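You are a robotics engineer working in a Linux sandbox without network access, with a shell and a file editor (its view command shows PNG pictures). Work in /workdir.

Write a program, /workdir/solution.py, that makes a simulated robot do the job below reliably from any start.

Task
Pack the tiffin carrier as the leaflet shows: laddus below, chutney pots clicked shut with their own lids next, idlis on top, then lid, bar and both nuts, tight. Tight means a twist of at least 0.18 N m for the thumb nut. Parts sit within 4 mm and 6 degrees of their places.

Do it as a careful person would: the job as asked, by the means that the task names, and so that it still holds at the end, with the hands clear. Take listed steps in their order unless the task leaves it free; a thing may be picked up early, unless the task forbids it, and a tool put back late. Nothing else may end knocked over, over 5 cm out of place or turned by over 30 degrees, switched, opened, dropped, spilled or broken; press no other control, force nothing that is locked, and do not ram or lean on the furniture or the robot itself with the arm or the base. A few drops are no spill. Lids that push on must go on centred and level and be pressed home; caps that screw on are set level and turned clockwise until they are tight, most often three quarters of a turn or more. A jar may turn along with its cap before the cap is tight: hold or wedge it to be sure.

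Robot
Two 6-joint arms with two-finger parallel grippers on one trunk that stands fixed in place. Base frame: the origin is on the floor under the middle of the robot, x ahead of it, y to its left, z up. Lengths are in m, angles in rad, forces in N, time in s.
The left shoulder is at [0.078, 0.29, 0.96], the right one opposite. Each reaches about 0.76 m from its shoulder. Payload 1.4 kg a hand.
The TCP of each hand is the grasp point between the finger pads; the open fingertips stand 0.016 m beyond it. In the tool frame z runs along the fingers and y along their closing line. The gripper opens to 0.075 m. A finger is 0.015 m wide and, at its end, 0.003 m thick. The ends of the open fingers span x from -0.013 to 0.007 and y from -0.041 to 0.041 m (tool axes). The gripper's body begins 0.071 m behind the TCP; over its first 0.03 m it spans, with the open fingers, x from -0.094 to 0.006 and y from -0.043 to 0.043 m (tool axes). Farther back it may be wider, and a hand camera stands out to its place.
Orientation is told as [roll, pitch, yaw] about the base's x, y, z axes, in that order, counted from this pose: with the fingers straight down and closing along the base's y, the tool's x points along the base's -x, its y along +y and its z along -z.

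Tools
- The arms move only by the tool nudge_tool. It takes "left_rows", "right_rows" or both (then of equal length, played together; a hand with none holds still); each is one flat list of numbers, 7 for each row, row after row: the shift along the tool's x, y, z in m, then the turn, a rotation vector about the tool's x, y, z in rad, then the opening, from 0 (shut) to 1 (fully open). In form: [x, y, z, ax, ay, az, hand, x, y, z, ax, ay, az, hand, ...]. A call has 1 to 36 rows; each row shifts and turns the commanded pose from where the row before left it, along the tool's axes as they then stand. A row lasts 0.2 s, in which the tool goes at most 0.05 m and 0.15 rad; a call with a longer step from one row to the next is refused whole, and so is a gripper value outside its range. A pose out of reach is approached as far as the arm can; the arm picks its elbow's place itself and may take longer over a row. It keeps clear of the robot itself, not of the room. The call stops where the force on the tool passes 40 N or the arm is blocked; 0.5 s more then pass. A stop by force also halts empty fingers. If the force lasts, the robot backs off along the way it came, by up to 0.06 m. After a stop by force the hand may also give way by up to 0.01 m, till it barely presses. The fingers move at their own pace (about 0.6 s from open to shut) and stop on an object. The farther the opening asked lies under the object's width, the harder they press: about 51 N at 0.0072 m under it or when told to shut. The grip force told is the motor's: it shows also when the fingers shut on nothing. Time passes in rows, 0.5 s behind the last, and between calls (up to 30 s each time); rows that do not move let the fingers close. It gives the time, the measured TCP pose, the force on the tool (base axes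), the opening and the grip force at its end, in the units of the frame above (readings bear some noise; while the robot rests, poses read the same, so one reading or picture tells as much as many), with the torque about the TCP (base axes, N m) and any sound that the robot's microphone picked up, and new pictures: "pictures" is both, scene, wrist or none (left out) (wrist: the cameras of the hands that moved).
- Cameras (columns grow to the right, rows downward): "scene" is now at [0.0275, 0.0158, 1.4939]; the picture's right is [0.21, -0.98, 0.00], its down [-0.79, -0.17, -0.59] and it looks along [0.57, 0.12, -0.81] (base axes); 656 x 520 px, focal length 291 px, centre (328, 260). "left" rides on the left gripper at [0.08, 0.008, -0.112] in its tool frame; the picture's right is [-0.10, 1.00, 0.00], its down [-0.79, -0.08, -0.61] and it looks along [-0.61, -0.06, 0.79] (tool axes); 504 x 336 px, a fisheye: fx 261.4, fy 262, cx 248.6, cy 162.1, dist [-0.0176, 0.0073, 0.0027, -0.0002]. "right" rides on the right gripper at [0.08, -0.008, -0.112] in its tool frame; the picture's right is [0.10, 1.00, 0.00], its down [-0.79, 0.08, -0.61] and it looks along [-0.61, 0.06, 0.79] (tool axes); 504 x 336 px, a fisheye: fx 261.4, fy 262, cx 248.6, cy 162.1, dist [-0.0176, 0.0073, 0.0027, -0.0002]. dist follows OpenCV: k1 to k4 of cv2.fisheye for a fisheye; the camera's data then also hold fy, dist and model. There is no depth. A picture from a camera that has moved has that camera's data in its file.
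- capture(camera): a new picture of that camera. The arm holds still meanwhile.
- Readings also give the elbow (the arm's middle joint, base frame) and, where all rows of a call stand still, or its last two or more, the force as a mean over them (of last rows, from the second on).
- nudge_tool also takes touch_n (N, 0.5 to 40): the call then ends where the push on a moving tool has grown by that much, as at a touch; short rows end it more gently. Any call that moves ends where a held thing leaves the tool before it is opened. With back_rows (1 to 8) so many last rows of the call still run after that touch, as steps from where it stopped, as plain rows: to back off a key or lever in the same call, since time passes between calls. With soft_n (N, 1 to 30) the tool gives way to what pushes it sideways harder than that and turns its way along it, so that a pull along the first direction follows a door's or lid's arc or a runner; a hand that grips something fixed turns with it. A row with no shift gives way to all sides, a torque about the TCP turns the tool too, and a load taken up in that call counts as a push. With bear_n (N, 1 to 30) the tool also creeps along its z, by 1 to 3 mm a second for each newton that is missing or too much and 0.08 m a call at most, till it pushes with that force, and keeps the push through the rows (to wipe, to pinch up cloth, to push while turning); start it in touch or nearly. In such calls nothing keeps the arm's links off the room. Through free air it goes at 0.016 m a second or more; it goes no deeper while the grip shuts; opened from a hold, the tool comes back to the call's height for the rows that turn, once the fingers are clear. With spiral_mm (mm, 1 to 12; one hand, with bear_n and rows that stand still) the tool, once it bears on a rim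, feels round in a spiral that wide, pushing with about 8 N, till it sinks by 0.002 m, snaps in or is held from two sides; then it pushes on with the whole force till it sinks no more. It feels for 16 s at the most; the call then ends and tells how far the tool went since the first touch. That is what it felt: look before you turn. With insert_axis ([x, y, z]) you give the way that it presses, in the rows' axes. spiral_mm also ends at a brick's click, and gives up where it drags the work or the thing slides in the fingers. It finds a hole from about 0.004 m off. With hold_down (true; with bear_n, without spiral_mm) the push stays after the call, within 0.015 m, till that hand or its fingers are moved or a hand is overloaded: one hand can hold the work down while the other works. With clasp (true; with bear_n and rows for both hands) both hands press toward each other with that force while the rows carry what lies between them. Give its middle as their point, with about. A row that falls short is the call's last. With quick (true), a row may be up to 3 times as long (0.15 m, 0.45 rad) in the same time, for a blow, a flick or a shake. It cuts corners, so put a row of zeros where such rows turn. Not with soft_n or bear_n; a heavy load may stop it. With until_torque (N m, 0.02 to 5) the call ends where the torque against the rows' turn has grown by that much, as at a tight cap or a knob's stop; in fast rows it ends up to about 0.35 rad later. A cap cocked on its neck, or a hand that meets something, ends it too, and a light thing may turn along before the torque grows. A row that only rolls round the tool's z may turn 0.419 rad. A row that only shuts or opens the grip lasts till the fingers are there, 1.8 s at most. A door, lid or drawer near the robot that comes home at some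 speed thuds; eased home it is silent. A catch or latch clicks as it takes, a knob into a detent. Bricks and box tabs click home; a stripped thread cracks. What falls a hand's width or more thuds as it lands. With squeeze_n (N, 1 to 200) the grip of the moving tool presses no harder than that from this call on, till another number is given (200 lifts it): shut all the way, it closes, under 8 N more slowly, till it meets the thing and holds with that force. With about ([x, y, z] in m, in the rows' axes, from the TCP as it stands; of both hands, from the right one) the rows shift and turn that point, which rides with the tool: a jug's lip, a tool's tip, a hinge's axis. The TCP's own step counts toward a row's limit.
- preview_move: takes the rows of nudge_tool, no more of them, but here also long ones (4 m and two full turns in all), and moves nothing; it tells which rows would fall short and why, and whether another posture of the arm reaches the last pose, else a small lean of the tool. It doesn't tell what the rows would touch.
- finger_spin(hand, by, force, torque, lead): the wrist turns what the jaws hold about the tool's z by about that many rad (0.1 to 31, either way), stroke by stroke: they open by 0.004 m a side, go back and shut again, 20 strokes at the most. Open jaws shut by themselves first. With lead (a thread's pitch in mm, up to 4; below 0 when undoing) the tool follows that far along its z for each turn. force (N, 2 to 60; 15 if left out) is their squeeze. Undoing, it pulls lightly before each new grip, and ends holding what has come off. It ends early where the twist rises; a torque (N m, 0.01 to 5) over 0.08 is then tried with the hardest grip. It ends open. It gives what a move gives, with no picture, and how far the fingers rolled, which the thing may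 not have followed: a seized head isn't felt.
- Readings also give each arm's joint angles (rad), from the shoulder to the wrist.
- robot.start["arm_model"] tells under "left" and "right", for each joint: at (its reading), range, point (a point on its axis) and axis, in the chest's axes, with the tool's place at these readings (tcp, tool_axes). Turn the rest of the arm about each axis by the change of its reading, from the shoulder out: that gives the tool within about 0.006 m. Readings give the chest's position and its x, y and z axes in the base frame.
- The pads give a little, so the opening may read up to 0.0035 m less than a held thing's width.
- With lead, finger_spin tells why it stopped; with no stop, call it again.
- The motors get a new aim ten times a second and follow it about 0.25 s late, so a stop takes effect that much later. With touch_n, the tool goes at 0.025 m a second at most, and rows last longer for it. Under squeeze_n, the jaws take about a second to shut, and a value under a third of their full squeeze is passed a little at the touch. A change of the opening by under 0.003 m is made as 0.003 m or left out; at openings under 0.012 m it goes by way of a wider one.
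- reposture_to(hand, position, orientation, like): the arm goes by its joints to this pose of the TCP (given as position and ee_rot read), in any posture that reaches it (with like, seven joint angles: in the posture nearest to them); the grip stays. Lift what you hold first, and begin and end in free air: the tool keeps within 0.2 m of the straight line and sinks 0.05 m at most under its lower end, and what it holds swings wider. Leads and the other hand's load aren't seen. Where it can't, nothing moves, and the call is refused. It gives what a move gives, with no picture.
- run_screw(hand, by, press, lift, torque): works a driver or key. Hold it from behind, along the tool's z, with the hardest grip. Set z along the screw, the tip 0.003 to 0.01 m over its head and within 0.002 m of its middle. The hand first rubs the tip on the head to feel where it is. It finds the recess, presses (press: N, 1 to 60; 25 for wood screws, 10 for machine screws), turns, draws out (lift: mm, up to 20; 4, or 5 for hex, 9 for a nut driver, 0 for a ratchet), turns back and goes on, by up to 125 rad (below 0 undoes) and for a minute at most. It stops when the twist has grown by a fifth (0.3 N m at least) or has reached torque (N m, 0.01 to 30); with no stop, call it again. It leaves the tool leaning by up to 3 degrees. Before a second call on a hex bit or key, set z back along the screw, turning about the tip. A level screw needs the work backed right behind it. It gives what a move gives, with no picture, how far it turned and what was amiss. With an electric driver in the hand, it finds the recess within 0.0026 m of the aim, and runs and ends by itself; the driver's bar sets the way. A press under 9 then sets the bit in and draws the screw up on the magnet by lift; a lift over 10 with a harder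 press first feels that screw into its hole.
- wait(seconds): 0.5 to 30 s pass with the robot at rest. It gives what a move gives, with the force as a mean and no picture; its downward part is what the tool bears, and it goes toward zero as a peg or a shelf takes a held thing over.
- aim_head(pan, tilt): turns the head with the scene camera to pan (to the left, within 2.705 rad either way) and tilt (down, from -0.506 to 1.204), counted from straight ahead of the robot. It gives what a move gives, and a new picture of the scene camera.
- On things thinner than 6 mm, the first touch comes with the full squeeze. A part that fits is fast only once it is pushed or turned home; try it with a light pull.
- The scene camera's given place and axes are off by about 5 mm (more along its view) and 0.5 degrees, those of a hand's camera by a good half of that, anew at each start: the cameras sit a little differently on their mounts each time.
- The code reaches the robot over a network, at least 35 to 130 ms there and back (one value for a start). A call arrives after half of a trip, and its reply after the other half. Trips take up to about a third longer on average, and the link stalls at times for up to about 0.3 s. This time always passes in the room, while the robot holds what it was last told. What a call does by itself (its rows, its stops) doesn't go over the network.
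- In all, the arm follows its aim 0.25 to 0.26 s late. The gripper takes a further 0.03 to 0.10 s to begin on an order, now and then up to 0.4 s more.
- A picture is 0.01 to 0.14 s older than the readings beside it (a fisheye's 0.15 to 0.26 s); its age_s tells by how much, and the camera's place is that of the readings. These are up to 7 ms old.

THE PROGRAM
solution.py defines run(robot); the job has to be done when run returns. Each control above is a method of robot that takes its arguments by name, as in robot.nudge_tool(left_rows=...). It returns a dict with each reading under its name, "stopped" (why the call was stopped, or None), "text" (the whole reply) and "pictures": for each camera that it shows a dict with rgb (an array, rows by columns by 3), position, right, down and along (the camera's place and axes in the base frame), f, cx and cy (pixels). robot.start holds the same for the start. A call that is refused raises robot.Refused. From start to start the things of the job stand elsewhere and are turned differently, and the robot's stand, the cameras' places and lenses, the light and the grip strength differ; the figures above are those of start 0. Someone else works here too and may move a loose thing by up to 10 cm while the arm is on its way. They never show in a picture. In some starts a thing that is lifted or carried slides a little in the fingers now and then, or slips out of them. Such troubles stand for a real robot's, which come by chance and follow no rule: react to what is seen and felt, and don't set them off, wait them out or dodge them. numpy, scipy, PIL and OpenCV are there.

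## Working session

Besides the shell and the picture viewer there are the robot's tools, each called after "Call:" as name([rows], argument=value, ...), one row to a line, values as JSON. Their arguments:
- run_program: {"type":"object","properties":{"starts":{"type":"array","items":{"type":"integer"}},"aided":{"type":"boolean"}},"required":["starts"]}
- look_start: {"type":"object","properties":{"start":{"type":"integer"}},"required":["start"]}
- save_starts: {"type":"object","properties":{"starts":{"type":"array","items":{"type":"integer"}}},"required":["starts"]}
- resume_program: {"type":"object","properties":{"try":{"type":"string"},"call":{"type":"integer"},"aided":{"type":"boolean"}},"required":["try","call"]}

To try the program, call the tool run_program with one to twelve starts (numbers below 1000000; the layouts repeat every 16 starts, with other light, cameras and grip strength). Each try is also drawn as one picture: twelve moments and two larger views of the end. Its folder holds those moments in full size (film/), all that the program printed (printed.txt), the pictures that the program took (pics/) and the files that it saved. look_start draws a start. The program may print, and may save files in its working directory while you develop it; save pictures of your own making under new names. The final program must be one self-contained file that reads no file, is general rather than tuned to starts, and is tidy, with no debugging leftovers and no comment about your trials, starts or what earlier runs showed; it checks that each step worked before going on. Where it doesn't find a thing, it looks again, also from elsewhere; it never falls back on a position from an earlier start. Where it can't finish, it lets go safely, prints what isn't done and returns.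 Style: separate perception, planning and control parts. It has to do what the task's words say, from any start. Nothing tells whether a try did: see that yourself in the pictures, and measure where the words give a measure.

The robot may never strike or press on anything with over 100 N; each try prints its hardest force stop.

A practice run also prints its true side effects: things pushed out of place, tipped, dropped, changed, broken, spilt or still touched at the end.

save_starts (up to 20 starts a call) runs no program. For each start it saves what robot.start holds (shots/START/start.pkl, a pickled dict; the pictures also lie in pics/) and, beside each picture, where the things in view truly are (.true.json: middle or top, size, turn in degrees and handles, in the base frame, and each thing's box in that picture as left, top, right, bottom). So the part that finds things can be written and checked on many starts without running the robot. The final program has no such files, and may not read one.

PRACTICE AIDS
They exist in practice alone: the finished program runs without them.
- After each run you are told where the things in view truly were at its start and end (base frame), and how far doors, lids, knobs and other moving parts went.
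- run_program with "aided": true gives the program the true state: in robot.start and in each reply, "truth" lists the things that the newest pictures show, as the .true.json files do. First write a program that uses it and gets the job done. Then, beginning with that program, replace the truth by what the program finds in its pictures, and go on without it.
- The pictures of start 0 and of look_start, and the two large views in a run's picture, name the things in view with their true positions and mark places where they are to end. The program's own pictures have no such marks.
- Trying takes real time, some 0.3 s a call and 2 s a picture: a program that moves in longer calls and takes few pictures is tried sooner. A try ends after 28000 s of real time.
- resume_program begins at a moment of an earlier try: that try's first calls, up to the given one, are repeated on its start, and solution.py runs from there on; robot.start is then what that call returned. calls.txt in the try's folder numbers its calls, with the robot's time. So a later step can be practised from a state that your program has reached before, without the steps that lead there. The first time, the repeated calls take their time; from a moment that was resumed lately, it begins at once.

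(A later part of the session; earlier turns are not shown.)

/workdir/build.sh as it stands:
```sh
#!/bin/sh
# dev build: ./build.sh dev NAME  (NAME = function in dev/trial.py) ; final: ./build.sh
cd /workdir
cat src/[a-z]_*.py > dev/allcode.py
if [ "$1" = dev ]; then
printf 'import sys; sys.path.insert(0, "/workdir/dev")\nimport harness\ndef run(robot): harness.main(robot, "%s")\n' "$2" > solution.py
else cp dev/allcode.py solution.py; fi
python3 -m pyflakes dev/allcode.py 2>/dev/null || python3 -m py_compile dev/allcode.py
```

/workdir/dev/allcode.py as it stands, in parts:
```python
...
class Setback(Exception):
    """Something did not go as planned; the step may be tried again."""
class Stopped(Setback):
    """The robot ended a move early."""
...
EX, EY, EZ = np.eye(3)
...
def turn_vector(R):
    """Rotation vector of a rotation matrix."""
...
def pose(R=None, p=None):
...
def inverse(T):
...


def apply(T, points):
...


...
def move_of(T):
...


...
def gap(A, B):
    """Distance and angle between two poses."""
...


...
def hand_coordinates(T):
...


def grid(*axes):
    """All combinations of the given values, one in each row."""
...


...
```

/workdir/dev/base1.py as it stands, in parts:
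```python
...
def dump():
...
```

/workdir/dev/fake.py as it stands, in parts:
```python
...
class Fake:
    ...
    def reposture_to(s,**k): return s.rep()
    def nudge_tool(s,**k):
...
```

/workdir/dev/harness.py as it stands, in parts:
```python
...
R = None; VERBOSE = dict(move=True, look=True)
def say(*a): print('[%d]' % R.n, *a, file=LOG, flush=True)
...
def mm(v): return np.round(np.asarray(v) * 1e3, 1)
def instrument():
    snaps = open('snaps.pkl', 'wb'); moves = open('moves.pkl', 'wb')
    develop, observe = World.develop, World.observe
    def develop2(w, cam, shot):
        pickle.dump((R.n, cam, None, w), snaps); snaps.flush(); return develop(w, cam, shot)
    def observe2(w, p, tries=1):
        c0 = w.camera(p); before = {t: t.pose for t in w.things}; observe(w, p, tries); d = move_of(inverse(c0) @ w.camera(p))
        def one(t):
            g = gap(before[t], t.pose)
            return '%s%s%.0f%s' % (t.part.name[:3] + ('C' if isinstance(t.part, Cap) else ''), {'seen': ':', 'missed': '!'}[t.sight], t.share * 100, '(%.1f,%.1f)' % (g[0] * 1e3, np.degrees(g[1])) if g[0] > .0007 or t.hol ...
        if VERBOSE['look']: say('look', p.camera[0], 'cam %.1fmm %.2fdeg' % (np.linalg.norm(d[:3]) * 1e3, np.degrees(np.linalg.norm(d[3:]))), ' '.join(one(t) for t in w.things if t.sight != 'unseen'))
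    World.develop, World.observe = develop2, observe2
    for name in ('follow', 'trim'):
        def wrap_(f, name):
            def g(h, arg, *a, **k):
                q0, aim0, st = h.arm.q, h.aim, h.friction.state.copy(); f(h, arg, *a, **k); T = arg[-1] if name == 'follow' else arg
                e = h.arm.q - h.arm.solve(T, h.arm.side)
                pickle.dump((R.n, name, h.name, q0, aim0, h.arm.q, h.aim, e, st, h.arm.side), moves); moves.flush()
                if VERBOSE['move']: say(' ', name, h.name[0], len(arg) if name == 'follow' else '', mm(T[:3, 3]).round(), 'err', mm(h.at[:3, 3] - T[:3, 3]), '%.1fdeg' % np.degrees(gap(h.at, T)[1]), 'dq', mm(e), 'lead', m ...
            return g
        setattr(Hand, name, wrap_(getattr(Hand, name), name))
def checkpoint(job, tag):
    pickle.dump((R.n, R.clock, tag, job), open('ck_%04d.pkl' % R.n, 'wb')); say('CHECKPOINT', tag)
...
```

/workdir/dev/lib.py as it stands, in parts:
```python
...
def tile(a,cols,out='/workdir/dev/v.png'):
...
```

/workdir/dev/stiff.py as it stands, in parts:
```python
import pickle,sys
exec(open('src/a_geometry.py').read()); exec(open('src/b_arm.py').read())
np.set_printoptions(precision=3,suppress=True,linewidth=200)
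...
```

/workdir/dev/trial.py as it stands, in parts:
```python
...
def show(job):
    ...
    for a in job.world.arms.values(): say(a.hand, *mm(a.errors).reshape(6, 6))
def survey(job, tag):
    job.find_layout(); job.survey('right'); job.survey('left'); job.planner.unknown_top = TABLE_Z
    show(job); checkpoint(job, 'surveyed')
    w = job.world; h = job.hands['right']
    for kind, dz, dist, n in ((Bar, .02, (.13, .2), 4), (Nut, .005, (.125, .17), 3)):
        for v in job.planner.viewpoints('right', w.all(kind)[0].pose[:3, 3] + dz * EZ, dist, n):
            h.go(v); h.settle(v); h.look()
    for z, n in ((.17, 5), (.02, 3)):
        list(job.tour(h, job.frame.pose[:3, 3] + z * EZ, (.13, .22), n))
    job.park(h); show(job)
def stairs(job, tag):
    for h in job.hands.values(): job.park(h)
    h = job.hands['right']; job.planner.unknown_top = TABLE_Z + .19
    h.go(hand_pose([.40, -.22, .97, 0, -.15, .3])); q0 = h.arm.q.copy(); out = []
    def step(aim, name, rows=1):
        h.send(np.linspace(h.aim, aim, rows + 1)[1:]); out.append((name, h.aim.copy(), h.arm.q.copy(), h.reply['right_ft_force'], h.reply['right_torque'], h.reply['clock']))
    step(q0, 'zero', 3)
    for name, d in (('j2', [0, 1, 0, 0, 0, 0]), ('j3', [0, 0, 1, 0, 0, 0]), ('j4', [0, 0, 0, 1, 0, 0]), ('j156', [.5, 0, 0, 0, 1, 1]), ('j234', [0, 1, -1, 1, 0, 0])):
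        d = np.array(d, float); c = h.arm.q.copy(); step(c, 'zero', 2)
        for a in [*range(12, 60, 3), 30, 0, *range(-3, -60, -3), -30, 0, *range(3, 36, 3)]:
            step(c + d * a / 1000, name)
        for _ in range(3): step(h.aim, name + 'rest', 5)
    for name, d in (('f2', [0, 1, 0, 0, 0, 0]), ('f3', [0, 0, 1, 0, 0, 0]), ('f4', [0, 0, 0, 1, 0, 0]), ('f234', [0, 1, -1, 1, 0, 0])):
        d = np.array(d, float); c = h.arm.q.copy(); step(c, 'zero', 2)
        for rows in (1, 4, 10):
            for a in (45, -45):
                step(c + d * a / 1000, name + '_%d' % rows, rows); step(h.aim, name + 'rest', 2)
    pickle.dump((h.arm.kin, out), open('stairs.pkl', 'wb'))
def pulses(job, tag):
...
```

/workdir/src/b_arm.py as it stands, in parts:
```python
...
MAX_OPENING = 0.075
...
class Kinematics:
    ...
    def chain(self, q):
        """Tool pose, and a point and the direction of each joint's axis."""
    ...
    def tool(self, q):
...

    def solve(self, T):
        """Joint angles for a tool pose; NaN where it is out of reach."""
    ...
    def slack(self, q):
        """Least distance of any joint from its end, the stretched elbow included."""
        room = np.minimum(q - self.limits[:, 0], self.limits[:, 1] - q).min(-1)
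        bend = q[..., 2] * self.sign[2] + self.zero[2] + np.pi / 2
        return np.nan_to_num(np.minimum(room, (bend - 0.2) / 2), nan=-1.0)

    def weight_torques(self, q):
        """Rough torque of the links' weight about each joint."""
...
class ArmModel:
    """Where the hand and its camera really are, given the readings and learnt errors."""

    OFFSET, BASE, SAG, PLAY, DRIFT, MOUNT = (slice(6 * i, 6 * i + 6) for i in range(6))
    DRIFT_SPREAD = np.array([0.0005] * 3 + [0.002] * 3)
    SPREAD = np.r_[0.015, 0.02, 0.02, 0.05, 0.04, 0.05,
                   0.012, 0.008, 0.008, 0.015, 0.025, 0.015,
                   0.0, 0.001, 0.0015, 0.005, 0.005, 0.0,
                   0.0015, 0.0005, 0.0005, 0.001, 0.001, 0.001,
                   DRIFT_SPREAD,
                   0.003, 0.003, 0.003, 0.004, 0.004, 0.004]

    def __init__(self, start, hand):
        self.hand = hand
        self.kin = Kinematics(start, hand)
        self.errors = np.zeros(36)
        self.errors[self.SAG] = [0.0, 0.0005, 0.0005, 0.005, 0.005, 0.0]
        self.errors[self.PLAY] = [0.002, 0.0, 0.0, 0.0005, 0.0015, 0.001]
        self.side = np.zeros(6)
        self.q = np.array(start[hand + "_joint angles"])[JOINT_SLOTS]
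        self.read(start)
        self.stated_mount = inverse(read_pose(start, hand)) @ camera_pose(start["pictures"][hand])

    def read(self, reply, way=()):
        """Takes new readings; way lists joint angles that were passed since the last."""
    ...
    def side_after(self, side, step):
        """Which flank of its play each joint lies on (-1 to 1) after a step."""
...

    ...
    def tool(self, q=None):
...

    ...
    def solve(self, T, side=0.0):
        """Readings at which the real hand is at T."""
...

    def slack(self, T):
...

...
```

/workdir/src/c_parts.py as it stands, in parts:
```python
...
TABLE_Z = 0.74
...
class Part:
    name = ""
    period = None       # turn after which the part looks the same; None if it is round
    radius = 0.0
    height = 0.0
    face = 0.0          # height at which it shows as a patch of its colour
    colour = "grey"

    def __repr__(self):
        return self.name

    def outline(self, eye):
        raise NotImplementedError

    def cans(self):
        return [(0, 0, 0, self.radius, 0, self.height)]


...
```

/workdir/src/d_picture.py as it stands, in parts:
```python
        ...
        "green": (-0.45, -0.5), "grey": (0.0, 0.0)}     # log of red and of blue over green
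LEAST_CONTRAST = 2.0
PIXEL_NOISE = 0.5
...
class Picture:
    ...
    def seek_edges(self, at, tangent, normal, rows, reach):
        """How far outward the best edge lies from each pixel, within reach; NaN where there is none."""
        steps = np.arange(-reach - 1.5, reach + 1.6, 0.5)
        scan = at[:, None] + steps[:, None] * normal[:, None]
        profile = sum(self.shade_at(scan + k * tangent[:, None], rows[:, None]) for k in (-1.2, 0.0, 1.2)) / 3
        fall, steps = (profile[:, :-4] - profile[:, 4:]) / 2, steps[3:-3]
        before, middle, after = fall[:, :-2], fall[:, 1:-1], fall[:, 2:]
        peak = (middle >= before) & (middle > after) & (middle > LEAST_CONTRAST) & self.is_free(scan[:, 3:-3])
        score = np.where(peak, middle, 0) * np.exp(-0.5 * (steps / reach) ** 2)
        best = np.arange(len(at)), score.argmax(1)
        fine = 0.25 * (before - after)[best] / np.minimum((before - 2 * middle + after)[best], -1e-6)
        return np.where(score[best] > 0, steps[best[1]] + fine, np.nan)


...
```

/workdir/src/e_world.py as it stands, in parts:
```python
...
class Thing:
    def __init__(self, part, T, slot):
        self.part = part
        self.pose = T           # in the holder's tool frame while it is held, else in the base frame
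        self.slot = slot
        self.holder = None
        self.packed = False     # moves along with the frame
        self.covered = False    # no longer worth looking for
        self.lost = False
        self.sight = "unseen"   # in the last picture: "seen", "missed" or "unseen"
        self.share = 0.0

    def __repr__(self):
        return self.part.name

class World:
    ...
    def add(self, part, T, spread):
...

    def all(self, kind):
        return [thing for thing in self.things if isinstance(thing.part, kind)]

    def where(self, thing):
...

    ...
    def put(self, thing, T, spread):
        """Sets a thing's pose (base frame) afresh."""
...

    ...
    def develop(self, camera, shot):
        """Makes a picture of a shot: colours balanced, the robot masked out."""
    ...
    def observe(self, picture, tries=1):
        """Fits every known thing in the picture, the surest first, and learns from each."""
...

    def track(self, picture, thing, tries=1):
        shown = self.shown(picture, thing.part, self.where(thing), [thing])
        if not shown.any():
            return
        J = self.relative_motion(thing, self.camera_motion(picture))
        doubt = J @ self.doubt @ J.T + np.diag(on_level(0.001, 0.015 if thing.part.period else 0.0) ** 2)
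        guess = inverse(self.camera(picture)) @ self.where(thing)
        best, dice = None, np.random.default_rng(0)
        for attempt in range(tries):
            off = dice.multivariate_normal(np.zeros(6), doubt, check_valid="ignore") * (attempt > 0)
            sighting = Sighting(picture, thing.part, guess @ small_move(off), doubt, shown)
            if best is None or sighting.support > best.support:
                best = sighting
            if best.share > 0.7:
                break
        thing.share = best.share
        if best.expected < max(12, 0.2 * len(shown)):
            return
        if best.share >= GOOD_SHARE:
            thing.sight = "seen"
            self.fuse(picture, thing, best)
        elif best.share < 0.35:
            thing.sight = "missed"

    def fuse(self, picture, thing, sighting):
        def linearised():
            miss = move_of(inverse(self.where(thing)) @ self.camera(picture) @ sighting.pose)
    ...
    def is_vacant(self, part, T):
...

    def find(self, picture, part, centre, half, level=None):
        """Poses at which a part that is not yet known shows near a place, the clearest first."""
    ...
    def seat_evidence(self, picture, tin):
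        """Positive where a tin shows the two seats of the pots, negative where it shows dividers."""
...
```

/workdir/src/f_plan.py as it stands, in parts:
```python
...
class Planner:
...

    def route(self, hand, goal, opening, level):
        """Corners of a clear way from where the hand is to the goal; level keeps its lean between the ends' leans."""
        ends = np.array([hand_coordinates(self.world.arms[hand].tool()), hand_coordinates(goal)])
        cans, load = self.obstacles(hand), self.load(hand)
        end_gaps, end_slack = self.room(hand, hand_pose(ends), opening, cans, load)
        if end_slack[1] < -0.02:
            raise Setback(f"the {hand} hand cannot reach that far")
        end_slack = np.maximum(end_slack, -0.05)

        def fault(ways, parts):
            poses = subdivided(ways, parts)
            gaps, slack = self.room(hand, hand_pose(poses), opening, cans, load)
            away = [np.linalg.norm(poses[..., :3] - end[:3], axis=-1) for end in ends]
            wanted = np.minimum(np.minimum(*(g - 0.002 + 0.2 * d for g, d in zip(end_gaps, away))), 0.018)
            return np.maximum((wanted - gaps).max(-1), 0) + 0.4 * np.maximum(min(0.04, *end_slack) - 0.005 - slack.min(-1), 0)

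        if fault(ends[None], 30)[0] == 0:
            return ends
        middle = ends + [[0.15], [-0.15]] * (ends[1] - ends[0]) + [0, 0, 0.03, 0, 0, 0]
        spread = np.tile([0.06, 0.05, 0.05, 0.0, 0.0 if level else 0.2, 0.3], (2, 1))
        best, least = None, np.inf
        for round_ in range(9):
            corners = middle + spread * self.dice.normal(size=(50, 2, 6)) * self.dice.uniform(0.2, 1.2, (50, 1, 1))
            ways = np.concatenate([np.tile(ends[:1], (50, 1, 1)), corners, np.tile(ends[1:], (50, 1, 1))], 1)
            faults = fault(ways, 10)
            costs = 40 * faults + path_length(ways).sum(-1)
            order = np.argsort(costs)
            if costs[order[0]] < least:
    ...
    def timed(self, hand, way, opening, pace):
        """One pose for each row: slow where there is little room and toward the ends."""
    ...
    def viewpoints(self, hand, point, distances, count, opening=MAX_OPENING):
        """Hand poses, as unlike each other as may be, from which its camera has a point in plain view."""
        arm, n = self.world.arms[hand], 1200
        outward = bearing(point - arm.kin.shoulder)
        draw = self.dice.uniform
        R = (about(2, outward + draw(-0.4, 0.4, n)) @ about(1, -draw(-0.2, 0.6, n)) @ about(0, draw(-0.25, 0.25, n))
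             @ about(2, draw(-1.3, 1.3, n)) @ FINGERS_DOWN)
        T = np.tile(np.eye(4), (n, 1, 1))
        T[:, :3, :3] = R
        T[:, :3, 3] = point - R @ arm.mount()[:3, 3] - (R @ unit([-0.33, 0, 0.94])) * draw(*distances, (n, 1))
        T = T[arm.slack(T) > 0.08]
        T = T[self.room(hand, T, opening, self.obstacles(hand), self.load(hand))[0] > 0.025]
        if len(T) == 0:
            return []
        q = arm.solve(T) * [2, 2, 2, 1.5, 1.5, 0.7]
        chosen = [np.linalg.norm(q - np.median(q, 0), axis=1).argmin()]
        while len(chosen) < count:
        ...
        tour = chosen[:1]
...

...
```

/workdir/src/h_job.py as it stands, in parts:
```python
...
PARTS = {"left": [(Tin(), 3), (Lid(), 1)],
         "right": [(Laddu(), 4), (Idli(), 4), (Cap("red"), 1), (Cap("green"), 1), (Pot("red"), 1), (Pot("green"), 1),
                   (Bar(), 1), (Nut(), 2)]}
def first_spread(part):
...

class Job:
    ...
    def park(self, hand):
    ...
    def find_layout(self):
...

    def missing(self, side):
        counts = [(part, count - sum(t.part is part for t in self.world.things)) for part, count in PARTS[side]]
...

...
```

```bash
cd /workdir && cat > src/g_control.py <<'EOF'
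# =====================================================================================
# Control. The joints are soft and stick: long moves lead each joint by its friction,
# and the last millimetre is made with short pulses.
# =====================================================================================

STIFFNESS = np.array([80.0, 80.0, 80.0, 10.0, 10.0, 10.0])
LAG = np.array([0.0, 0.0, 0.0, 0.08, 0.08, 0.08])
ROW_TIME, MOST_ROWS = 0.2, 36
FULL_SQUEEZE = 200
JOINT_SETS = grid(*[[0, 1]] * 6)[1:]


class Friction:
    """Learns for each joint how far its aim must lead it: a bias, and a band to either side."""

    def __init__(self, kin):
        self.kin = kin
        self.state = np.zeros((6, 2))
        self.doubt = np.tile(np.eye(2) * 0.005 ** 2, (6, 1, 1))
        self.stick = np.zeros((6, 3))       # what a pulse needs on top of that, by its direction

    def band(self, q):
        torques = np.abs(self.kin.weight_torques(q))
        return np.array([0.008, 0.005, 0.010, 0.019, 0.019, 0.015]) + torques * [0, 0.0022, 0.001, 0.004, 0.004, 0]

    def lead(self, q, side):
        return self.state[:, 0] + side * (self.band(q) + self.state[:, 1])

    def pulse(self, q, step):
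        side = np.sign(step)
        return self.lead(q, 1.1 * side) + side * self.stick[np.arange(6), side.astype(int)] + step / 0.9

    def learn_move(self, q, side, lead, travel):
        self.doubt += np.diag([(0.0003 + 0.002 * travel) ** 2, (0.0002 + 0.0015 * travel) ** 2])
        self.stick *= np.exp(-20 * travel)
        H = np.stack([np.ones(6), side], 1)
        spread = np.einsum("jab,jb->ja", self.doubt, H)
        gain = spread / ((spread * H).sum(1) + 0.002 ** 2)[:, None] * np.abs(side)[:, None]
        self.state += gain * np.clip(lead - self.lead(q, side), -0.008, 0.008)[:, None]
        self.doubt -= gain[:, :, None] * spread[:, None, :]

    def learn_pulse(self, step, moved):
        side = np.sign(step)
        short = side * (step - moved)
        short = np.where(side * moved < 0.4 * np.abs(step), np.maximum(short, 0.0025), short)
        index = np.arange(6), side.astype(int)
        self.stick[index] = np.clip(self.stick[index] + 0.55 * np.abs(side) * np.clip(short, -0.006, 0.006), -0.012, 0.014)


class Tolerance:
    """How exactly a point that rides with the hand is to be placed."""

    def __init__(self, across, height, lean, yaw):
        self.limits = np.array([across, across, height, lean, lean, yaw])

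    def error(self, at, goal, point):
        shift = apply(goal, point) - apply(at, point)
        return np.r_[shift, turn_vector(goal[:3, :3] @ at[:3, :3].T)] / self.limits


class Hand:
    def __init__(self, robot, world, planner, name):
        self.robot, self.world, self.planner, self.name = robot, world, planner, name
        self.arm = world.arms[name]
        self.friction = Friction(self.arm.kin)
        self.aim = self.arm.q       # joint angles of the commanded pose
        self.in_step = False        # whether aim is known to be what the robot was told
        self.opening = MAX_OPENING  # as commanded
        self.squeeze = FULL_SQUEEZE
        self.reply = robot.start

    @property
    def at(self):
        return self.arm.tool()

    @property
    def width(self):
        return self.arm.opening

    @property
    def held(self):
        return next((thing for thing in self.world.things if thing.holder == self.name), None)

    # ---- calls ----

    def take_readings(self, reply, way=()):
        self.reply = reply
        for name, arm in self.world.arms.items():
            arm.read(reply, way if name == self.name else ())

    def synchronise(self):
        """Makes the commanded pose a known one: where the hand is."""
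        T = self.arm.kin.tool(self.arm.q)
        c = [float(v) for v in hand_coordinates(T)]
        self.aim = self.arm.q
        try:
            self.take_readings(self.robot.reposture_to(hand=self.name, position=c[:3], orientation=c[3:],
                                                       like=[float(v) for v in np.insert(self.arm.q, 2, 0.0)]))
            self.in_step = True
        except self.robot.Refused:
            self.in_step = False

    def send(self, aims, way=(), **options):
        """Plays joint aims, one a row. Raises a Setback if the robot stops short."""
        limits, rows, last = self.arm.kin.limits, [], self.aim
        for aim in np.clip(aims, limits[:, 0] + 0.003, limits[:, 1] - 0.003):
            distance, angle = gap(*self.arm.kin.tool(np.array([last, aim])))
            count = int(max(distance / 0.046, angle / 0.138)) + 1
            between = np.linspace(last, aim, count + 1)
            T = self.arm.kin.tool(between)
            rows += [(move_of(inverse(T[i]) @ T[i + 1]), between[i + 1]) for i in range(count)]
            last = aim
        batches = np.array_split(np.arange(len(rows)), (len(rows) - 1) // MOST_ROWS + 1)
        for batch in batches:
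            flat = [float(v) for i in batch for v in (*rows[i][0], self.opening / MAX_OPENING)]
            reply = self.robot.nudge_tool(**{self.name + "_rows": flat}, **options)
            stopped = reply["stopped"] or ("commanded pose is now" in reply["text"] and "it fell short")
            self.take_readings(reply, way if batch is batches[-1] and not stopped else ())
            self.aim = rows[batch[-1]][1]
            if stopped:
                self.aim, self.in_step = self.arm.q, False
                raise Stopped(f"the {self.name} hand was stopped: {stopped}")

    # ---- moves ----

    def exert(self, q, force, point):
        """Lead of the joints with which a point of the hand pushes with a force."""
        T, P, A = self.arm.kin.chain(q)
        lever = (T[..., :3, :3] @ point + T[..., :3, 3])[..., None, :] - P
        return (np.cross(lever, force) * A).sum(-1) / STIFFNESS

    def bearing_load(self, q):
        """Lead of the joints that carries what the hand holds."""
        thing = self.held
        return self.exert(q, thing.part.weight * EZ, thing.pose[:3, 3]) if thing else 0 * q

    def relaxed(self, q):
        """The aim at which no joint strains against its friction."""
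        return q + self.friction.lead(q, 0) + self.bearing_load(q)

    def follow(self, poses, free=True):
        """Takes the real hand through poses, one a row; free says that it touches nothing."""
        arm, way, flank = self.arm, [self.arm.q], self.arm.side
        for T in poses:
            flank = arm.side_after(flank, arm.solve(T, flank) - way[-1])
            way.append(arm.solve(T, flank))
            if arm.kin.slack(way[-1]) < -0.07:
                raise Setback(f"the {self.name} hand cannot reach that far")
        self.follow_joints(np.array(way), free)

    def follow_joints(self, way, free=True):
        way = np.vstack([way, way[-1], way[-1]])
        way[1:-1] = (way[:-2] + 2 * way[1:-1] + way[2:]) / 4
        steps, sides = np.diff(way, axis=0), [np.zeros(6)]
        for before, step in zip([steps[0], *steps], steps):
            turning = (before * sides[-1] > 0.003) & (step * sides[-1] < 0)
            sides.append(np.clip(sides[-1] + np.where(turning, 0, step / 0.0015), -1, 1))
        way, sides = way[1:], np.array(sides[1:])
        aims = way + self.friction.lead(way, sides) + self.bearing_load(way) + LAG * steps / ROW_TIME
        before = self.arm.q
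        self.send(np.vstack([aims, aims[-1], self.relaxed(way[-1])]), way[:-4])
        steady = (np.abs(sides[-7:].sum(0)) == len(sides[-7:])) & (np.abs(steps[-8:].sum(0)) > 0.006) & free
        self.friction.learn_move(self.arm.q, sides[-1] * steady, aims[-1] - self.bearing_load(way[-1]) - self.arm.q,
                                 min(np.linalg.norm(way[-1] - before), 1.0))

    def go(self, goal, pace=0.028):
        """Goes to a pose by a clear way."""
        if not self.in_step:
            self.synchronise()
        opening = max(self.width, self.opening)
        self.follow(self.planner.timed(self.name, self.planner.route(self.name, goal, opening), opening, pace))

    def straight(self, goal, pace=0.012, free=True):
        way = np.array([hand_coordinates(self.at), hand_coordinates(goal)])
        self.follow(self.planner.timed(self.name, way, self.width, pace), free)

    def pulse(self, step, learn=True):
        """Moves joints by a few mrad; those whose step is zero stay put."""
        before = self.arm.q
        aim = before + self.friction.pulse(before, step) + self.bearing_load(before)
        self.send([aim, aim, self.relaxed(before + step)])
        if learn:
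            self.friction.learn_pulse(step, self.arm.q - before)

    def best_step(self, error, tolerance, point):
        """The pulse that leaves the least error, seeing that each joint that moves adds scatter."""
        arm = self.arm
        T, P, A = arm.kin.chain(arm.q)
        J = np.vstack([np.cross(A, apply(T, point) - P).T, A.T]) / tolerance.limits[:, None]
        weights = (J ** 2).sum(0)
        Js = J * JOINT_SETS[:, None, :]
        steps = np.linalg.solve(Js.transpose(0, 2, 1) @ Js + np.diag(0.02 * weights), (error @ Js)[..., None])[..., 0]
        costs = (((error - steps @ J.T) ** 2).sum(1) + (weights * (0.0007 ** 2 * JOINT_SETS + (0.25 * steps) ** 2)).sum(1))
        step = np.clip(steps[costs.argmin()], -0.015, 0.015)
        return step + (arm.side_after(arm.side, np.sign(step)) - arm.side) * arm.errors[ArmModel.PLAY]

    def settle(self, goal, tolerance, point=np.zeros(3), tries=12):
        """Corrects the pose till a point of the hand is within the tolerance."""
        for _ in range(tries):
            error = tolerance.error(self.at, goal, point)
            if max(np.hypot(*error[:2]), *np.abs(error[2:])) < 1:
                return True
            self.pulse(self.best_step(error, tolerance, point))
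        return False

    def set_grip(self, opening, squeeze=FULL_SQUEEZE, rows=3):
        self.opening = float(np.clip(opening, 0.0, MAX_OPENING))
        options = {} if squeeze == self.squeeze else {"squeeze_n": squeeze}
        self.squeeze = squeeze
        self.send([self.aim] * rows, **options)

    def look(self, tries=1):
        picture = self.world.develop(self.name, self.robot.capture(camera=self.name)["pictures"][self.name])
        self.world.observe(picture, tries)
        return picture


EOF
python3 - <<'EOF'
def sub(p,a,b,c=1):
    s=open(p).read(); assert s.count(a)>=1,(p,a); open(p,'w').write(s.replace(a,b) if c==0 else s.replace(a,b,c))
sub('src/b_arm.py','(bend - 0.2) / 2','(bend - 0.3) / 3')
sub('src/c_parts.py','    colour = "grey"\n','    colour = "grey"\n    weight = 0.0\n')
p='src/f_plan.py'
sub(p,'''def route(self, hand, goal, opening, level):
        """Corners of a clear way from where the hand is to the goal; level keeps its lean between the ends' leans."""''','''def route(self, hand, goal, opening):
        """Corners of a clear way from where the hand is to the goal; a load is kept about level."""''')
sub(p,'0.0 if level else 0.2','0.05 if len(load) else 0.2')
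sub(p,'min(0.04, *end_slack)','min(0.06, *end_slack)')
sub(p,'arm.slack(T) > 0.08','arm.slack(T) > 0.1')
p='src/d_picture.py'
sub(p,'LEAST_CONTRAST = 2.0','LEAST_CONTRAST = np.array([5.0, 2.5, 3.0, 4.0, 6.0, 7.0, 2.5])   # of an edge, for each shade')
sub(p,'(middle > LEAST_CONTRAST)','(middle > LEAST_CONTRAST[rows, None])')
p='src/e_world.py'
sub(p,'''        self.share = 0.0

''','''        self.share = 0.0
        self.credit = 0         # times seen, less times missed

''')
sub(p,'''            thing.sight = "seen"
            self.fuse(picture, thing, best)
        elif best.share < 0.35:
            thing.sight = "missed"
''','''            thing.sight = "seen"
            thing.credit += 1
            self.fuse(picture, thing, best)
        elif best.share < 0.35:
            thing.sight = "missed"
            thing.credit -= 1
''')
sub(p,'''    def all(self, kind):''','''    def remove(self, thing):
        self.things.remove(thing)
        self.doubt[thing.slot] = 0
        self.doubt[:, thing.slot] = 0

    def start_over(self, hand):
        """Forgets what was learnt about an arm."""
        slot = self.slots[hand]
        self.arms[hand].errors = ArmModel.USUAL.copy()
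        self.doubt[slot] = 0
        self.doubt[:, slot] = 0
        self.doubt[slot, slot] = np.diag(ArmModel.SPREAD ** 2)

    def all(self, kind):''')
p='src/b_arm.py'
sub(p,'''        self.errors = np.zeros(36)
        self.errors[self.SAG] = [0.0, 0.0005, 0.0005, 0.005, 0.005, 0.0]
        self.errors[self.PLAY] = [0.002, 0.0, 0.0, 0.0005, 0.0015, 0.001]
''','''        self.errors = self.USUAL.copy()
''')
sub(p,'''    DRIFT_SPREAD = np''','''    USUAL = np.r_[np.zeros(12), 0.0, 0.0006, 0.0005, 0.005, 0.005, 0.0,
                  0.0025, 0.0, 0.0, 0.0005, 0.002, 0.001, np.zeros(12)]
    DRIFT_SPREAD = np''')
p='src/h_job.py'
s=open(p).read(); i=s.index("    def missing(self, side):")
s=s[:i]+'''    def stock(self, side):
        return [thing for thing in self.world.things if any(thing.part is part for part, _ in PARTS[side])]

    def missing(self, side, credit=0):
        counts = [(part, count - sum(t.part is part and t.credit >= credit for t in self.world.things))
                  for part, count in PARTS[side]]
        return [(part, count) for part, count in counts if count > 0]

    def take_stock(self, picture, side):
        world = self.world
        for thing in self.stock(side):
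            if thing.credit <= 0 or thing.sight == "missed" and thing.credit < 3:
                world.remove(thing)
        for part, count in self.missing(side):
            for T in world.find(picture, part, self.trays[side].pose[:3, 3], 0.2):
                if count > 0 and world.is_vacant(part, T):
                    world.track(picture, world.add(part, T, first_spread(part)))
                    count -= 1
        for tin in world.all(Tin):
            if tin.sight == "seen":
                self.seat_votes[tin] = self.seat_votes.get(tin, 0.0) + world.seat_evidence(picture, tin)

    def tour(self, hand, point, distances, count, tries=2):
        """Yields pictures of a point from several sides."""
        for view in self.planner.viewpoints(hand.name, point, distances, count, hand.opening):
            if hand.arm.slack(view) > 0.03:
                try:
                    hand.go(view)
                except Setback:
                    continue
                yield hand.look(tries)

    def calibrate(self, side):
        """Fixes an arm's errors by the edges of its tray, till several views in a row agree."""
        hand, tray = self.hands[side], self.trays[side]
        for _ in range(3):
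            agreed = 0
            for count in (1, 4):
                for _ in self.tour(hand, tray.pose[:3, 3] - 0.08 * EX, (0.29, 0.38), count, 12):
                    agreed += 1 if tray.sight == "seen" and tray.share > 0.65 else -1
            if agreed >= 3:
                return
            self.world.start_over(side)
        raise Setback(f"the {side} hand's camera does not show its tray where it should")

    def survey(self, side):
        """Looks at a tray from many sides: this finds its parts and calibrates the arm further."""
        hand, tray = self.hands[side], self.trays[side]
        self.calibrate(side)
        for offset, count in ((0.01, 4), (0.08, 2), (-0.03, 3), (0.1, 3), (0.03, 4)):
            for picture in self.tour(hand, tray.pose[:3, 3] + offset * EX, (0.22, 0.33), count):
                self.take_stock(picture, side)
            if not self.missing(side, credit=2):
                break
        if self.missing(side, credit=1):
            raise Setback("not found: " + ", ".join(part.name for part, _ in self.missing(side, credit=1)))
        list(self.tour(hand, self.frame.pose[:3, 3] + 0.04 * EZ, (0.26, 0.38), 2, 3))
        self.park(hand)
'''
open(p,'w').write(s)
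p='dev/harness.py'
s=open(p).read(); i=s.index("    for name in ('follow', 'trim'):"); j=s.index("def checkpoint")
s=s[:i]+'''    fj, pulse, settle = Hand.follow_joints, Hand.pulse, Hand.settle
    def fj2(h, way, free=True):
        q0, st = h.arm.q, h.friction.state.copy(); fj(h, way, free); k = h.arm.kin; e = h.arm.q - way[-1]; T = k.tool(way[-1]); A = k.tool(h.arm.q)
        pickle.dump((R.n, 'follow', h.name, way, h.arm.q, st, h.friction.state.copy(), str(h.held)), moves); moves.flush()
        if VERBOSE['move']: say('  move', h.name[0], len(way), mm(h.at[:3, 3]).round(), 'err', mm(A[:3, 3] - T[:3, 3]), '%.1fdeg' % np.degrees(gap(A, T)[1]), 'dq', mm(e).round(), 'bend %.2f' % (h.arm.q[2] + k.zero[2] + np.pi / 2), 'F', h.reply[h.name + '_ft_force'], 'w', mm(h.width))
    def pulse2(h, step, learn=True):
        q0, st = h.arm.q, h.friction.stick.copy(); pulse(h, step, learn)
        pickle.dump((R.n, 'pulse', h.name, q0, step, h.arm.q, st, h.friction.state.copy(), str(h.held)), moves); moves.flush()
        if VERBOSE['move']: say('     pulse', mm(step), 'got', mm(h.arm.q - q0))
    def settle2(h, goal, tol, point=np.zeros(3), tries=12):
        n = R.n; e0 = tol.error(h.at, goal, point) * tol.limits; ok = settle(h, goal, tol, point, tries)
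        say('  settle', ok, R.n - n, 'pulses', mm(e0), '->', mm(tol.error(h.at, goal, point) * tol.limits)); return ok
    Hand.follow_joints, Hand.pulse, Hand.settle = fj2, pulse2, settle2
'''+s[j:]
open(p,'w').write(s)
p='dev/trial.py'
s=open(p).read(); i=s.index("def survey"); j=s.index("def stairs")
s=s[:i]+'''def survey(job, tag):
    job.find_layout(); job.survey('right'); job.survey('left'); job.planner.unknown_top = TABLE_Z
    show(job); checkpoint(job, 'surveyed')
    w = job.world; h = job.hands['right']
    for kind, dz, dist, n in ((Bar, .02, (.15, .22), 3), (Nut, .005, (.14, .19), 3)):
        for v in job.planner.viewpoints('right', w.all(kind)[0].pose[:3, 3] + dz * EZ, dist, n):
            h.go(v); h.settle(v, Tolerance(.00035, .0007, .015, .005)); h.look()
    for z, n in ((.12, 5), (.03, 2)):
        list(job.tour(h, job.frame.pose[:3, 3] + z * EZ, (.17, .26), n))
    job.park(h); show(job)
'''
open(p,'w').write(s)
EOF
./build.sh dev survey
```

```text
(no output)
```

Call:
run_program(starts=[6,1,11], aided=true)

```text
start 6: the program ran to its end; ended at 455 s after 175 calls; force stops 0; side effects: none; picture: runs/011_start6/film.png
truly, at the start (base frame, m): tiffin frame middle [0.538, -0.036, 0.831], turned 34.0 degrees; divided tin middle [0.464, 0.215, 0.768], turned -58.0 degrees; pot tin middle [0.634, 0.337, 0.768], turned -48.0 degrees; divided tin middle [0.615, 0.195, 0.768], turned -56.0 degrees; tiffin lid middle [0.484, 0.358, 0.753], turned -50.0 degrees; laddu middle [0.426, -0.229, 0.763], turned -86.0 degrees; idli middle [0.499, -0.223, 0.755], turned -86.0 degrees; laddu middle [0.431, -0.301, 0.763], turned -86.0 degrees; idli middle [0.504, -0.295, 0.755], turned -86.0 degrees; laddu middle [0.436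, -0.372, 0.763], turned -86.0 degrees; idli middle [0.498, -0.353, 0.755], turned 90.0 degrees; laddu middle [0.441, -0.444, 0.763], turned -86.0 degrees; idli middle [0.514, -0.439, 0.755], turned -86.0 degrees; chutney pot middle [0.572, -0.218, 0.757], turned -86.0 degrees; chutney pot middle [0.587, -0.434, 0.757], turned -86.0 degrees; carrying bar middle [0.649, -0.271, 0.772], turned -86.0 degrees
truly, at the end (base frame, m): tiffin frame middle [0.538, -0.036, 0.831], turned 34.0 degrees; divided tin middle [0.464, 0.215, 0.768], turned -58.0 degrees; pot tin middle [0.634, 0.337, 0.768], turned -48.0 degrees; divided tin middle [0.615, 0.195, 0.768], turned -56.0 degrees; tiffin lid middle [0.484, 0.358, 0.753], turned -50.0 degrees; laddu middle [0.426, -0.229, 0.763], turned -86.0 degrees; idli middle [0.499, -0.223, 0.755], turned -86.0 degrees; laddu middle [0.431, -0.301, 0.763], turned -86.0 degrees; idli middle [0.504, -0.295, 0.755], turned -86.0 degrees; laddu middle [0.436, -0.372, 0.763], turned -86.0 degrees; idli middle [0.498, -0.353, 0.755], turned 90.0 degrees; laddu middle [0.441, -0.444, 0.763], turned -86.0 degrees; idli middle [0.514, -0.439, 0.755], turned -86.0 degrees; chutney pot middle [0.572, -0.218, 0.757], turned -86.0 degrees; chutney pot middle [0.587, -0.434, 0.757], turned -86.0 degrees; carrying bar middle [0.649, -0.271, 0.772], turned -86.0 degrees
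calls 175 clock 455.0 real 443 cpu 24

start 1: the program ran to its end; ended at 308 s after 121 calls; force stops 0; side effects: none; picture: runs/011_start1/film.png
truly, at the start (base frame, m): tiffin frame middle [0.384, 0.082, 0.831], turned -9.0 degrees; divided tin middle [0.347, 0.379, 0.768], turned -43.0 degrees; pot tin middle [0.481, 0.54, 0.768], turned -33.0 degrees; divided tin middle [0.498, 0.397, 0.768], turned -41.0 degrees; tiffin lid middle [0.33, 0.522, 0.753], turned -35.0 degrees; laddu middle [0.273, -0.068, 0.763], turned -89.0 degrees; idli middle [0.346, -0.067, 0.755], turned -89.0 degrees; laddu middle [0.275, -0.14, 0.763], turned -89.0 degrees; idli middle [0.348, -0.139, 0.755], turned -89.0 degrees; laddu middle [0.276, -0.212, 0.763], turned -89.0 degrees; idli middle [0.349, -0.211, 0.755], turned -89.0 degrees; laddu middle [0.277, -0.284, 0.763], turned -89.0 degrees; idli middle [0.35, -0.283, 0.755], turned -89.0 degrees; chutney pot middle [0.419, -0.065, 0.757], turned -89.0 degrees; chutney pot middle [0.423, -0.281, 0.757], turned -89.0 degrees; carrying bar middle [0.493, -0.122, 0.772], turned -89.0 degrees
truly, at the end (base frame, m): tiffin frame middle [0.384, 0.082, 0.831], turned -9.0 degrees; divided tin middle [0.347, 0.379, 0.768], turned -43.0 degrees; pot tin middle [0.481, 0.54, 0.768], turned -33.0 degrees; divided tin middle [0.498, 0.397, 0.768], turned -41.0 degrees; tiffin lid middle [0.33, 0.522, 0.753], turned -35.0 degrees; laddu middle [0.273, -0.068, 0.763], turned -89.0 degrees; idli middle [0.346, -0.067, 0.755], turned -89.0 degrees; laddu middle [0.275, -0.14, 0.763], turned -89.0 degrees; idli middle [0.348, -0.139, 0.755], turned -89.0 degrees; laddu middle [0.276, -0.212, 0.763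], turned -89.0 degrees; idli middle [0.349, -0.211, 0.755], turned -89.0 degrees; laddu middle [0.277, -0.284, 0.763], turned -89.0 degrees; idli middle [0.35, -0.283, 0.755], turned -89.0 degrees; chutney pot middle [0.419, -0.065, 0.757], turned -89.0 degrees; chutney pot middle [0.423, -0.281, 0.757], turned -89.0 degrees; carrying bar middle [0.493, -0.122, 0.772], turned -89.0 degrees
calls 121 clock 308.3 real 300 cpu 17

start 11: the program ran to its end; ended at 339 s after 149 calls; force stops 0; side effects: none; picture: runs/011_start11/film.png
truly, at the start (base frame, m): tiffin frame middle [0.441, 0.14, 0.831], turned -127.0 degrees; divided tin middle [0.396, 0.367, 0.768], turned -47.0 degrees; pot tin middle [0.54, 0.519, 0.768], turned -37.0 degrees; divided tin middle [0.547, 0.376, 0.768], turned -45.0 degrees; tiffin lid middle [0.388, 0.511, 0.753], turned -39.0 degrees; laddu middle [0.34, -0.062, 0.763], turned -91.0 degrees; idli middle [0.413, -0.064, 0.755], turned -91.0 degrees; laddu middle [0.339, -0.134, 0.763], turned -91.0 degrees; idli middle [0.392, -0.118, 0.755], turned -173.0 degrees; laddu middle [0.337, -0.206, 0.763], turned -91.0 degrees; idli middle [0.41, -0.208, 0.755], turned -91.0 degrees; laddu middle [0.335, -0.278, 0.763], turned -91.0 degrees; idli middle [0.408, -0.28, 0.755], turned -91.0 degrees; chutney pot middle [0.486, -0.066, 0.757], turned -91.0 degrees; chutney pot middle [0.481, -0.282, 0.757], turned -91.0 degrees; carrying bar middle [0.558, -0.125, 0.772], turned -91.0 degrees
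truly, at the end (base frame, m): tiffin frame middle [0.441, 0.14, 0.831], turned -127.0 degrees; divided tin middle [0.396, 0.367, 0.768], turned -47.0 degrees; pot tin middle [0.54, 0.519, 0.768], turned -37.0 degrees; divided tin middle [0.547, 0.376, 0.768], turned -45.0 degrees; tiffin lid middle [0.388, 0.511, 0.753], turned -39.0 degrees; laddu middle [0.34, -0.062, 0.763], turned -91.0 degrees; idli middle [0.413, -0.064, 0.755], turned -91.0 degrees; laddu middle [0.339, -0.134, 0.763], turned -91.0 degrees; idli middle [0.392, -0.118, 0.755], turned -173.0 degrees; laddu middle [0.337, -0.206, 0.763], turned -91.0 degrees; idli middle [0.41, -0.208, 0.755], turned -91.0 degrees; laddu middle [0.335, -0.278, 0.763], turned -91.0 degrees; idli middle [0.408, -0.28, 0.755], turned -91.0 degrees; chutney pot middle [0.486, -0.066, 0.757], turned -91.0 degrees; chutney pot middle [0.481, -0.282, 0.757], turned -91.0 degrees; carrying bar middle [0.558, -0.125, 0.772], turned -91.0 degrees
calls 149 clock 339.0 real 320 cpu 15
```

```bash
cd /workdir && cut -c1-200 runs/011_start6/log.txt | grep -v "move\|pulse \[" | head -120
```

```text
[5] look s cam 0.0mm 0.00deg 
[7] look r cam 4.5mm 5.00deg tra:99(2.1,0.2) fra:75(0.9,0.7)
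[9] look r cam 2.1mm 0.24deg tra:91(1.1,0.1) fra:74
[11] look r cam 2.6mm 0.31deg tra:92
[14] look r cam 1.9mm 0.27deg tra:100(0.8,0.1) fra:71
[16] look r cam 1.3mm 0.19deg tra:100
[18] look r cam 1.0mm 0.11deg tra:90 fra:77
[20] look r cam 2.6mm 0.17deg tra:100 lad:71(2.2,0.0) idl:63 idl:100 redC:95 greC:85 red:100 bar:85(1.1,0.3)
[23] look r cam 1.3mm 0.12deg tra:98 fra:54 idl:75 idl:69 redC:60 greC:98 gre:100 bar:79 lad:100(2.4,0.0) lad:100(2.8,0.0) idl:72
[25] look r cam 2.0mm 0.16deg tra:100 fra:91 idl:75 idl:69 redC:88 greC:90 red:100 gre:100 bar:83 lad:100 lad:100 idl:72 nut!22 lad:100
[27] look r cam 0.2mm 0.13deg tra:100 fra:85 idl:90 redC:85 greC:95 red:100 gre:92 bar:73
[29] look r cam 0.9mm 0.15deg tra:98 fra:88 idl:69 redC:82 greC:78 red:100 gre:95 bar:67 lad:100 lad:100 idl:69 lad:100
[31] look r cam 0.4mm 0.05deg tra:100 fra:82 lad:100 idl:78 idl:78 idl:72 redC:82 greC:85 red:100 gre:100 bar:91 lad:100 lad:100 idl:88 lad:100
[33] look r cam 1.2mm 0.10deg tra:100 idl:88 idl:100 redC:85 greC:86 red:100 bar:82 lad:100 lad:100 idl:72
[36] look r cam 0.7mm 0.16deg tra:100 fra:67 idl:72 idl:72 redC:82 greC:88 gre:100 bar:92 lad:100 lad:100 idl:75 lad:100 nut:55
[38] look r cam 0.2mm 0.13deg tra:100 idl:81 redC:78 greC:90 red:100 gre:100 bar:73
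[40] look r cam 1.2mm 0.12deg tra:98 fra:85 idl:78 idl:50 redC:72 greC:88 gre:100 bar:70 lad:97 lad:100 idl:81 lad:97
[42] look r cam 0.5mm 0.16deg tra:98 idl:72 idl:66 redC:85 greC:80 gre:100 bar:84 lad:100 lad:100 idl:72 lad:100 nut:62
[44] look r cam 0.4mm 0.08deg tra:100 fra:73 lad:100 idl:75 idl:72 idl:69 redC:75 greC:80 red:100 gre:98 bar:77 idl:81 nut:67(0.8,0.0) nut:52
[46] look r cam 1.0mm 0.10deg tra:100 fra:89 idl:75 idl:95 redC:78 greC:100 red:100 gre:100 bar:75 lad:100 lad:100 idl:94 lad:88
[49] look r cam 1.0mm 0.05deg tra:95 lad:74 idl:75 idl:59 redC:80 greC:95 red:85 gre:100 bar:90 lad:100 lad:94 idl:70 nut!32 lad:100
[52] look r cam 0.7mm 0.15deg tra:100 fra:92 idl:72 idl:83 redC:80 greC:82 red:100 gre:100 bar:88 lad:100 lad:100 idl:75 nut:62
[54] look r cam 1.4mm 0.37deg tra:95(4.8,0.1) tra:100 fra:54(2.8,0.9) redC:87 gre:100 bar:100 nut:68
[56] look r cam 1.0mm 0.17deg tra:100 fra:70(3.0,2.3) idl:63 gre:94 bar:94 lad:91 lad:91
[59] look l cam 30.2mm 3.52deg tra:65(1.5,0.1) fra!34(0.7,0.1)
[61] look l cam 3.4mm 0.73deg tra:55
[63] look l cam 7.8mm 1.05deg tra:52(1.8,1.2)
[66] look l cam 3.2mm 0.58deg tra:63(5.0,0.3) fra:85
[69] look l cam 9.4mm 1.23deg tra:59(8.9,0.7)
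[71] look l cam 20.0mm 2.54deg tra:57(1.0,0.2) fra!34
[73] look l cam 1.6mm 0.09deg tra:58 fra!34
[75] look l cam 0.0mm 0.00deg 
[78] look l cam 9.1mm 1.28deg tra:73
[81] look l cam 4.8mm 0.98deg tra:79(3.4,0.2)
[83] look l cam 14.6mm 3.95deg tra:72(1.5,0.3) fra!10
[85] look l cam 5.5mm 0.38deg tra:69(0.8,0.2)
[87] look l cam 3.5mm 0.58deg tra:70
[90] look l cam 3.0mm 1.57deg tra:56
[92] look l cam 3.6mm 0.32deg tra:66
[94] look l cam 11.6mm 1.70deg tra:58(8.1,1.6) fra:51(4.4,0.4)
[96] look l cam 2.0mm 1.39deg tra:68(2.3,0.2) fra:75 tin:80(0.7,0.1) tin:60(0.9,0.4) tin:68 lid:86(1.5,0.6)
[99] look l cam 3.6mm 0.96deg tra:83(4.5,0.6) tin:77 tin:91 tin:75 lid:78(2.4,0.1)
[101] look l cam 5.1mm 0.72deg tra:100(2.5,0.3) tin:83 tin:93 tin:72(2.0,1.7) lid:51
[103] look l cam 1.7mm 0.75deg tra:98 fra:80(4.6,0.8) idl:81 idl:72 gre:100 bar:88 lad:84 lad:96 idl:79 lad:88 tin:89(1.1,0.4)
[105] look l cam 0.8mm 0.19deg tra:100 fra:74 idl:95 idl:93 gre:96 bar:94 lad:75 lad:69
[107]    tray [548.1 277.4 740. ] -7.5 0.00
[107]    tray [ 546.7 -330.5  740. ] 4.6 0.00
[107]    frame [541.5 -40.6 740.4] 34.8 0.00
[107]    laddu [ 446.1 -446.7  745.8] 0.0 0.00
[107]    idli [ 518.6 -440.9  744. ] 0.0 0.00
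[107]    idli [ 507.  -297.6  744. ] -0.0 0.00
[107]    idli [ 501.4 -225.7  744. ] -0.0 0.00
[107]    red pot lid [ 579.8 -291.8  744. ] -0.0 0.00
[107]    green pot lid [ 585.5 -363.4  744. ] 0.0 0.00
[107]    red pot [ 591.5 -435.1  744. ] 0.0 0.00
[107]    green pot [ 573.9 -220.1  744. ] -0.0 0.00
[107]    bar [ 650.8 -272.2  744. ] 94.7 0.00
[107]    laddu [ 434.2 -303.6  745.4] 0.0 0.00
[107]    laddu [ 440.1 -375.2  745.6] 0.0 0.00
[107]    idli [ 501.6 -355.   744. ] -0.0 0.00
[107]    laddu [ 428.5 -232.   745.3] -0.0 0.00
[107]    nut [ 668.4 -390.2  744. ] 0.0 0.00
[107]    nut [ 661.5 -435.6  744. ] 0.0 0.00
[107]    tin [632.7 336.4 744. ] 132.1 0.00
[107]    tin [613.4 193.9 744. ] 124.1 -0.14
[107]    tin [462.9 211.7 744. ] 120.9 -0.90
[107]    lid [482.3 358.1 744. ] 131.2 0.00
[107] left [  3.1  31.2  -5.3 -42.6  19.2  -6.1] [-10.1  -5.7   8.8   3.3  -7.7   4.8] [ 0.  -1.1  1.6  0.5  8.6  0. ] [ 0.6 -0.2  0.5  1.6  0.9  0.4] [ 0.   0.3 -0.1 -1.4  0.2  0.6] [-0.4 -1.1 -0.6  
[107] right [  2.   -3.1  -4.1 -59.7 -26.6  -9.5] [-14.8  -5.5  -2.8   1.4 -15.9  -6.3] [ 0.   0.9 -0.2  6.9 10.2  0. ] [0.7 0.1 0.2 0.  1.2 0.7] [-0.  0.  0. -0. -0.  0.] [-1.7  1.1  0.8 -3.7 -0.9 -0
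[107] CHECKPOINT surveyed
[112]   settle True 4 pulses [ 2.8 -0.4  1.3  3.4 -8.3  0.9] -> [ 0.1  0.3 -0.2  6.9  3.6  0.9]
[113] look r cam 1.0mm 0.13deg tra:100 redC:100 greC:98 red:100 bar:83 nut!32
[120]   settle True 6 pulses [-0.6 -0.5  2.  -2.4 -0.4 -1.4] -> [ 0.3  0.   0.3  0.8 -2.8 -1.6]
[121] look r cam 0.5mm 0.07deg tra:97 fra:63(0.8,0.1) idl:69 idl:66 redC:90 gre:100 bar:85 lad:100
[132]   settle True 10 pulses [ 1.3  1.   2.6  0.4 -5.6  0.5] -> [ 0.1  0.2 -0.4 -7.7  2.   0.5]
[133] look r cam 0.3mm 0.09deg tra:100 idl:66 idl:66 redC:90 gre:100 bar:78 lad:100
[143]   settle True 9 pulses [-1.6 -0.2 -2.8  1.4  5.7  6.4] -> [-0.2  0.1 -0.4 12.6 -3.2  1.9]
[144] look r cam 0.5mm 0.08deg tra:100 greC:100 red:100 bar:87 nut!30 nut!28
[147]   settle True 2 pulses [ 0.8 -0.6  1.8  1.2 -6.5  0.6] -> [ 0.  -0.2 -0.3  5.2 -3.6 -1.8]
[148] look r cam 0.8mm 0.14deg tra:97 lad:79 idl:62 greC:90 red:90 bar:73 nut!28 nut!28
[157]   settle True 7 pulses [ 1.8  0.4  0.4 -1.6 -5.1  2.5] -> [-0.2  0.1  0.  -0.3 10.  -0.4]
[158] look r cam 0.8mm 0.16deg tra:100 fra:60(0.9,0.1) idl:66 idl:69 redC:95 greC:75 red:94 gre:84 bar:93 idl:56 nut!22
[160] look r cam 0.4mm 0.20deg tra:98(0.8,0.1) tin:68 tin:74 tin:62
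[162] look r cam 1.5mm 0.09deg tra:87 fra:57(2.1,1.7) idl:62 idl:100 redC:70 greC:85 red:100 gre:100 bar:100 lad:100 nut:57 tin:74(0.8,0.0)
[164] look r cam 0.5mm 0.10deg tra:97 fra:73(0.8,0.1) idl:67 idl:72 idl:81 redC:68 greC:80 red:100 gre:100 bar:86 lad:100 idl:72 lad:100 nut:65 tin:78 tin:76
[167] look r cam 0.6mm 0.08deg tra:100 fra!33 tin:74 tin:53
[169] look r cam 0.5mm 0.06deg tra:96 fra:58(1.3,1.3) tin:67 tin:58
[171] look r cam 0.5mm 0.11deg fra:51 tin!0 tin:69 tin:71
[174] look r cam 1.3mm 0.09deg fra:63(0.8,0.3) idl:54 idl:69 redC:98 greC:100 gre:76 bar:76 nut:70 tin:71 tin:85
[175]    tray [548.1 275.6 740. ] -7.2 0.00
[175]    tray [ 546.8 -330.3  740. ] 4.5 0.00
[175]    frame [539.9 -37.  742.8] 35.2 0.00
[175]    laddu [ 446.  -446.7  745.3] 0.0 0.00
[175]    idli [ 518.5 -440.7  744. ] 0.0 0.00
[175]    idli [ 507.  -297.4  744. ] -0.0 0.00
[175]    idli [ 501.4 -225.5  744. ] -0.0 0.00
[175]    red pot lid [ 579.9 -291.7  744. ] -0.0 0.00
[175]    green pot lid [ 585.5 -363.3  744. ] 0.0 0.00
[175]    red pot [ 591.3 -435.   744. ] 0.0 0.00
[175]    green pot [ 574.1 -220.   744. ] -0.0 0.00
[175]    bar [ 650.9 -272.   744. ] 94.5 0.00
[175]    laddu [ 434.2 -303.4  745.4] 0.0 0.00
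[175]    laddu [ 440.  -375.   745.5] 0.0 0.00
[175]    idli [ 501.6 -354.8  744. ] -0.0 0.00
[175]    laddu [ 428.6 -231.7  745.2] -0.0 0.00
[175]    nut [ 668.7 -390.   744. ] 0.0 0.00
[175]    nut [ 661.5 -435.6  744. ] 0.0 0.00
[175]    tin [632.3 336.  744. ] 132.1 0.00
[175]    tin [614.  193.3 744. ] 124.4 -0.14
[175]    tin [462.7 210.9 744. ] 122.2 -0.90
[175]    lid [481.9 356.8 744. ] 131.4 0.00
[175] left [  3.3  32.8  -7.1 -38.2  20.5  -3.2] [ -9.8  -6.4   6.6   1.7 -12.5   4.4] [ 0.  -0.9  1.4  0.2  9.8  0. ] [ 0.5 -0.2  0.5  1.7  0.8  0.3] [-0.  0. -0. -0.  0.  0.] [-0.5 -0.3 -1.3  2.5  6
[175] right [  1.8   3.4  -6.2 -60.6 -25.1  -9.2] [-15.1  -5.3  -3.6   3.2 -18.6  -6. ] [ 0.   0.8 -0.1  5.8 10.5  0. ] [ 0.8 -0.   0.  -0.1  0.8  0.6] [ 0.8 -0.1 -0.4  0.  -1.2  0.7] [-1.9  2.  -0.3 
```

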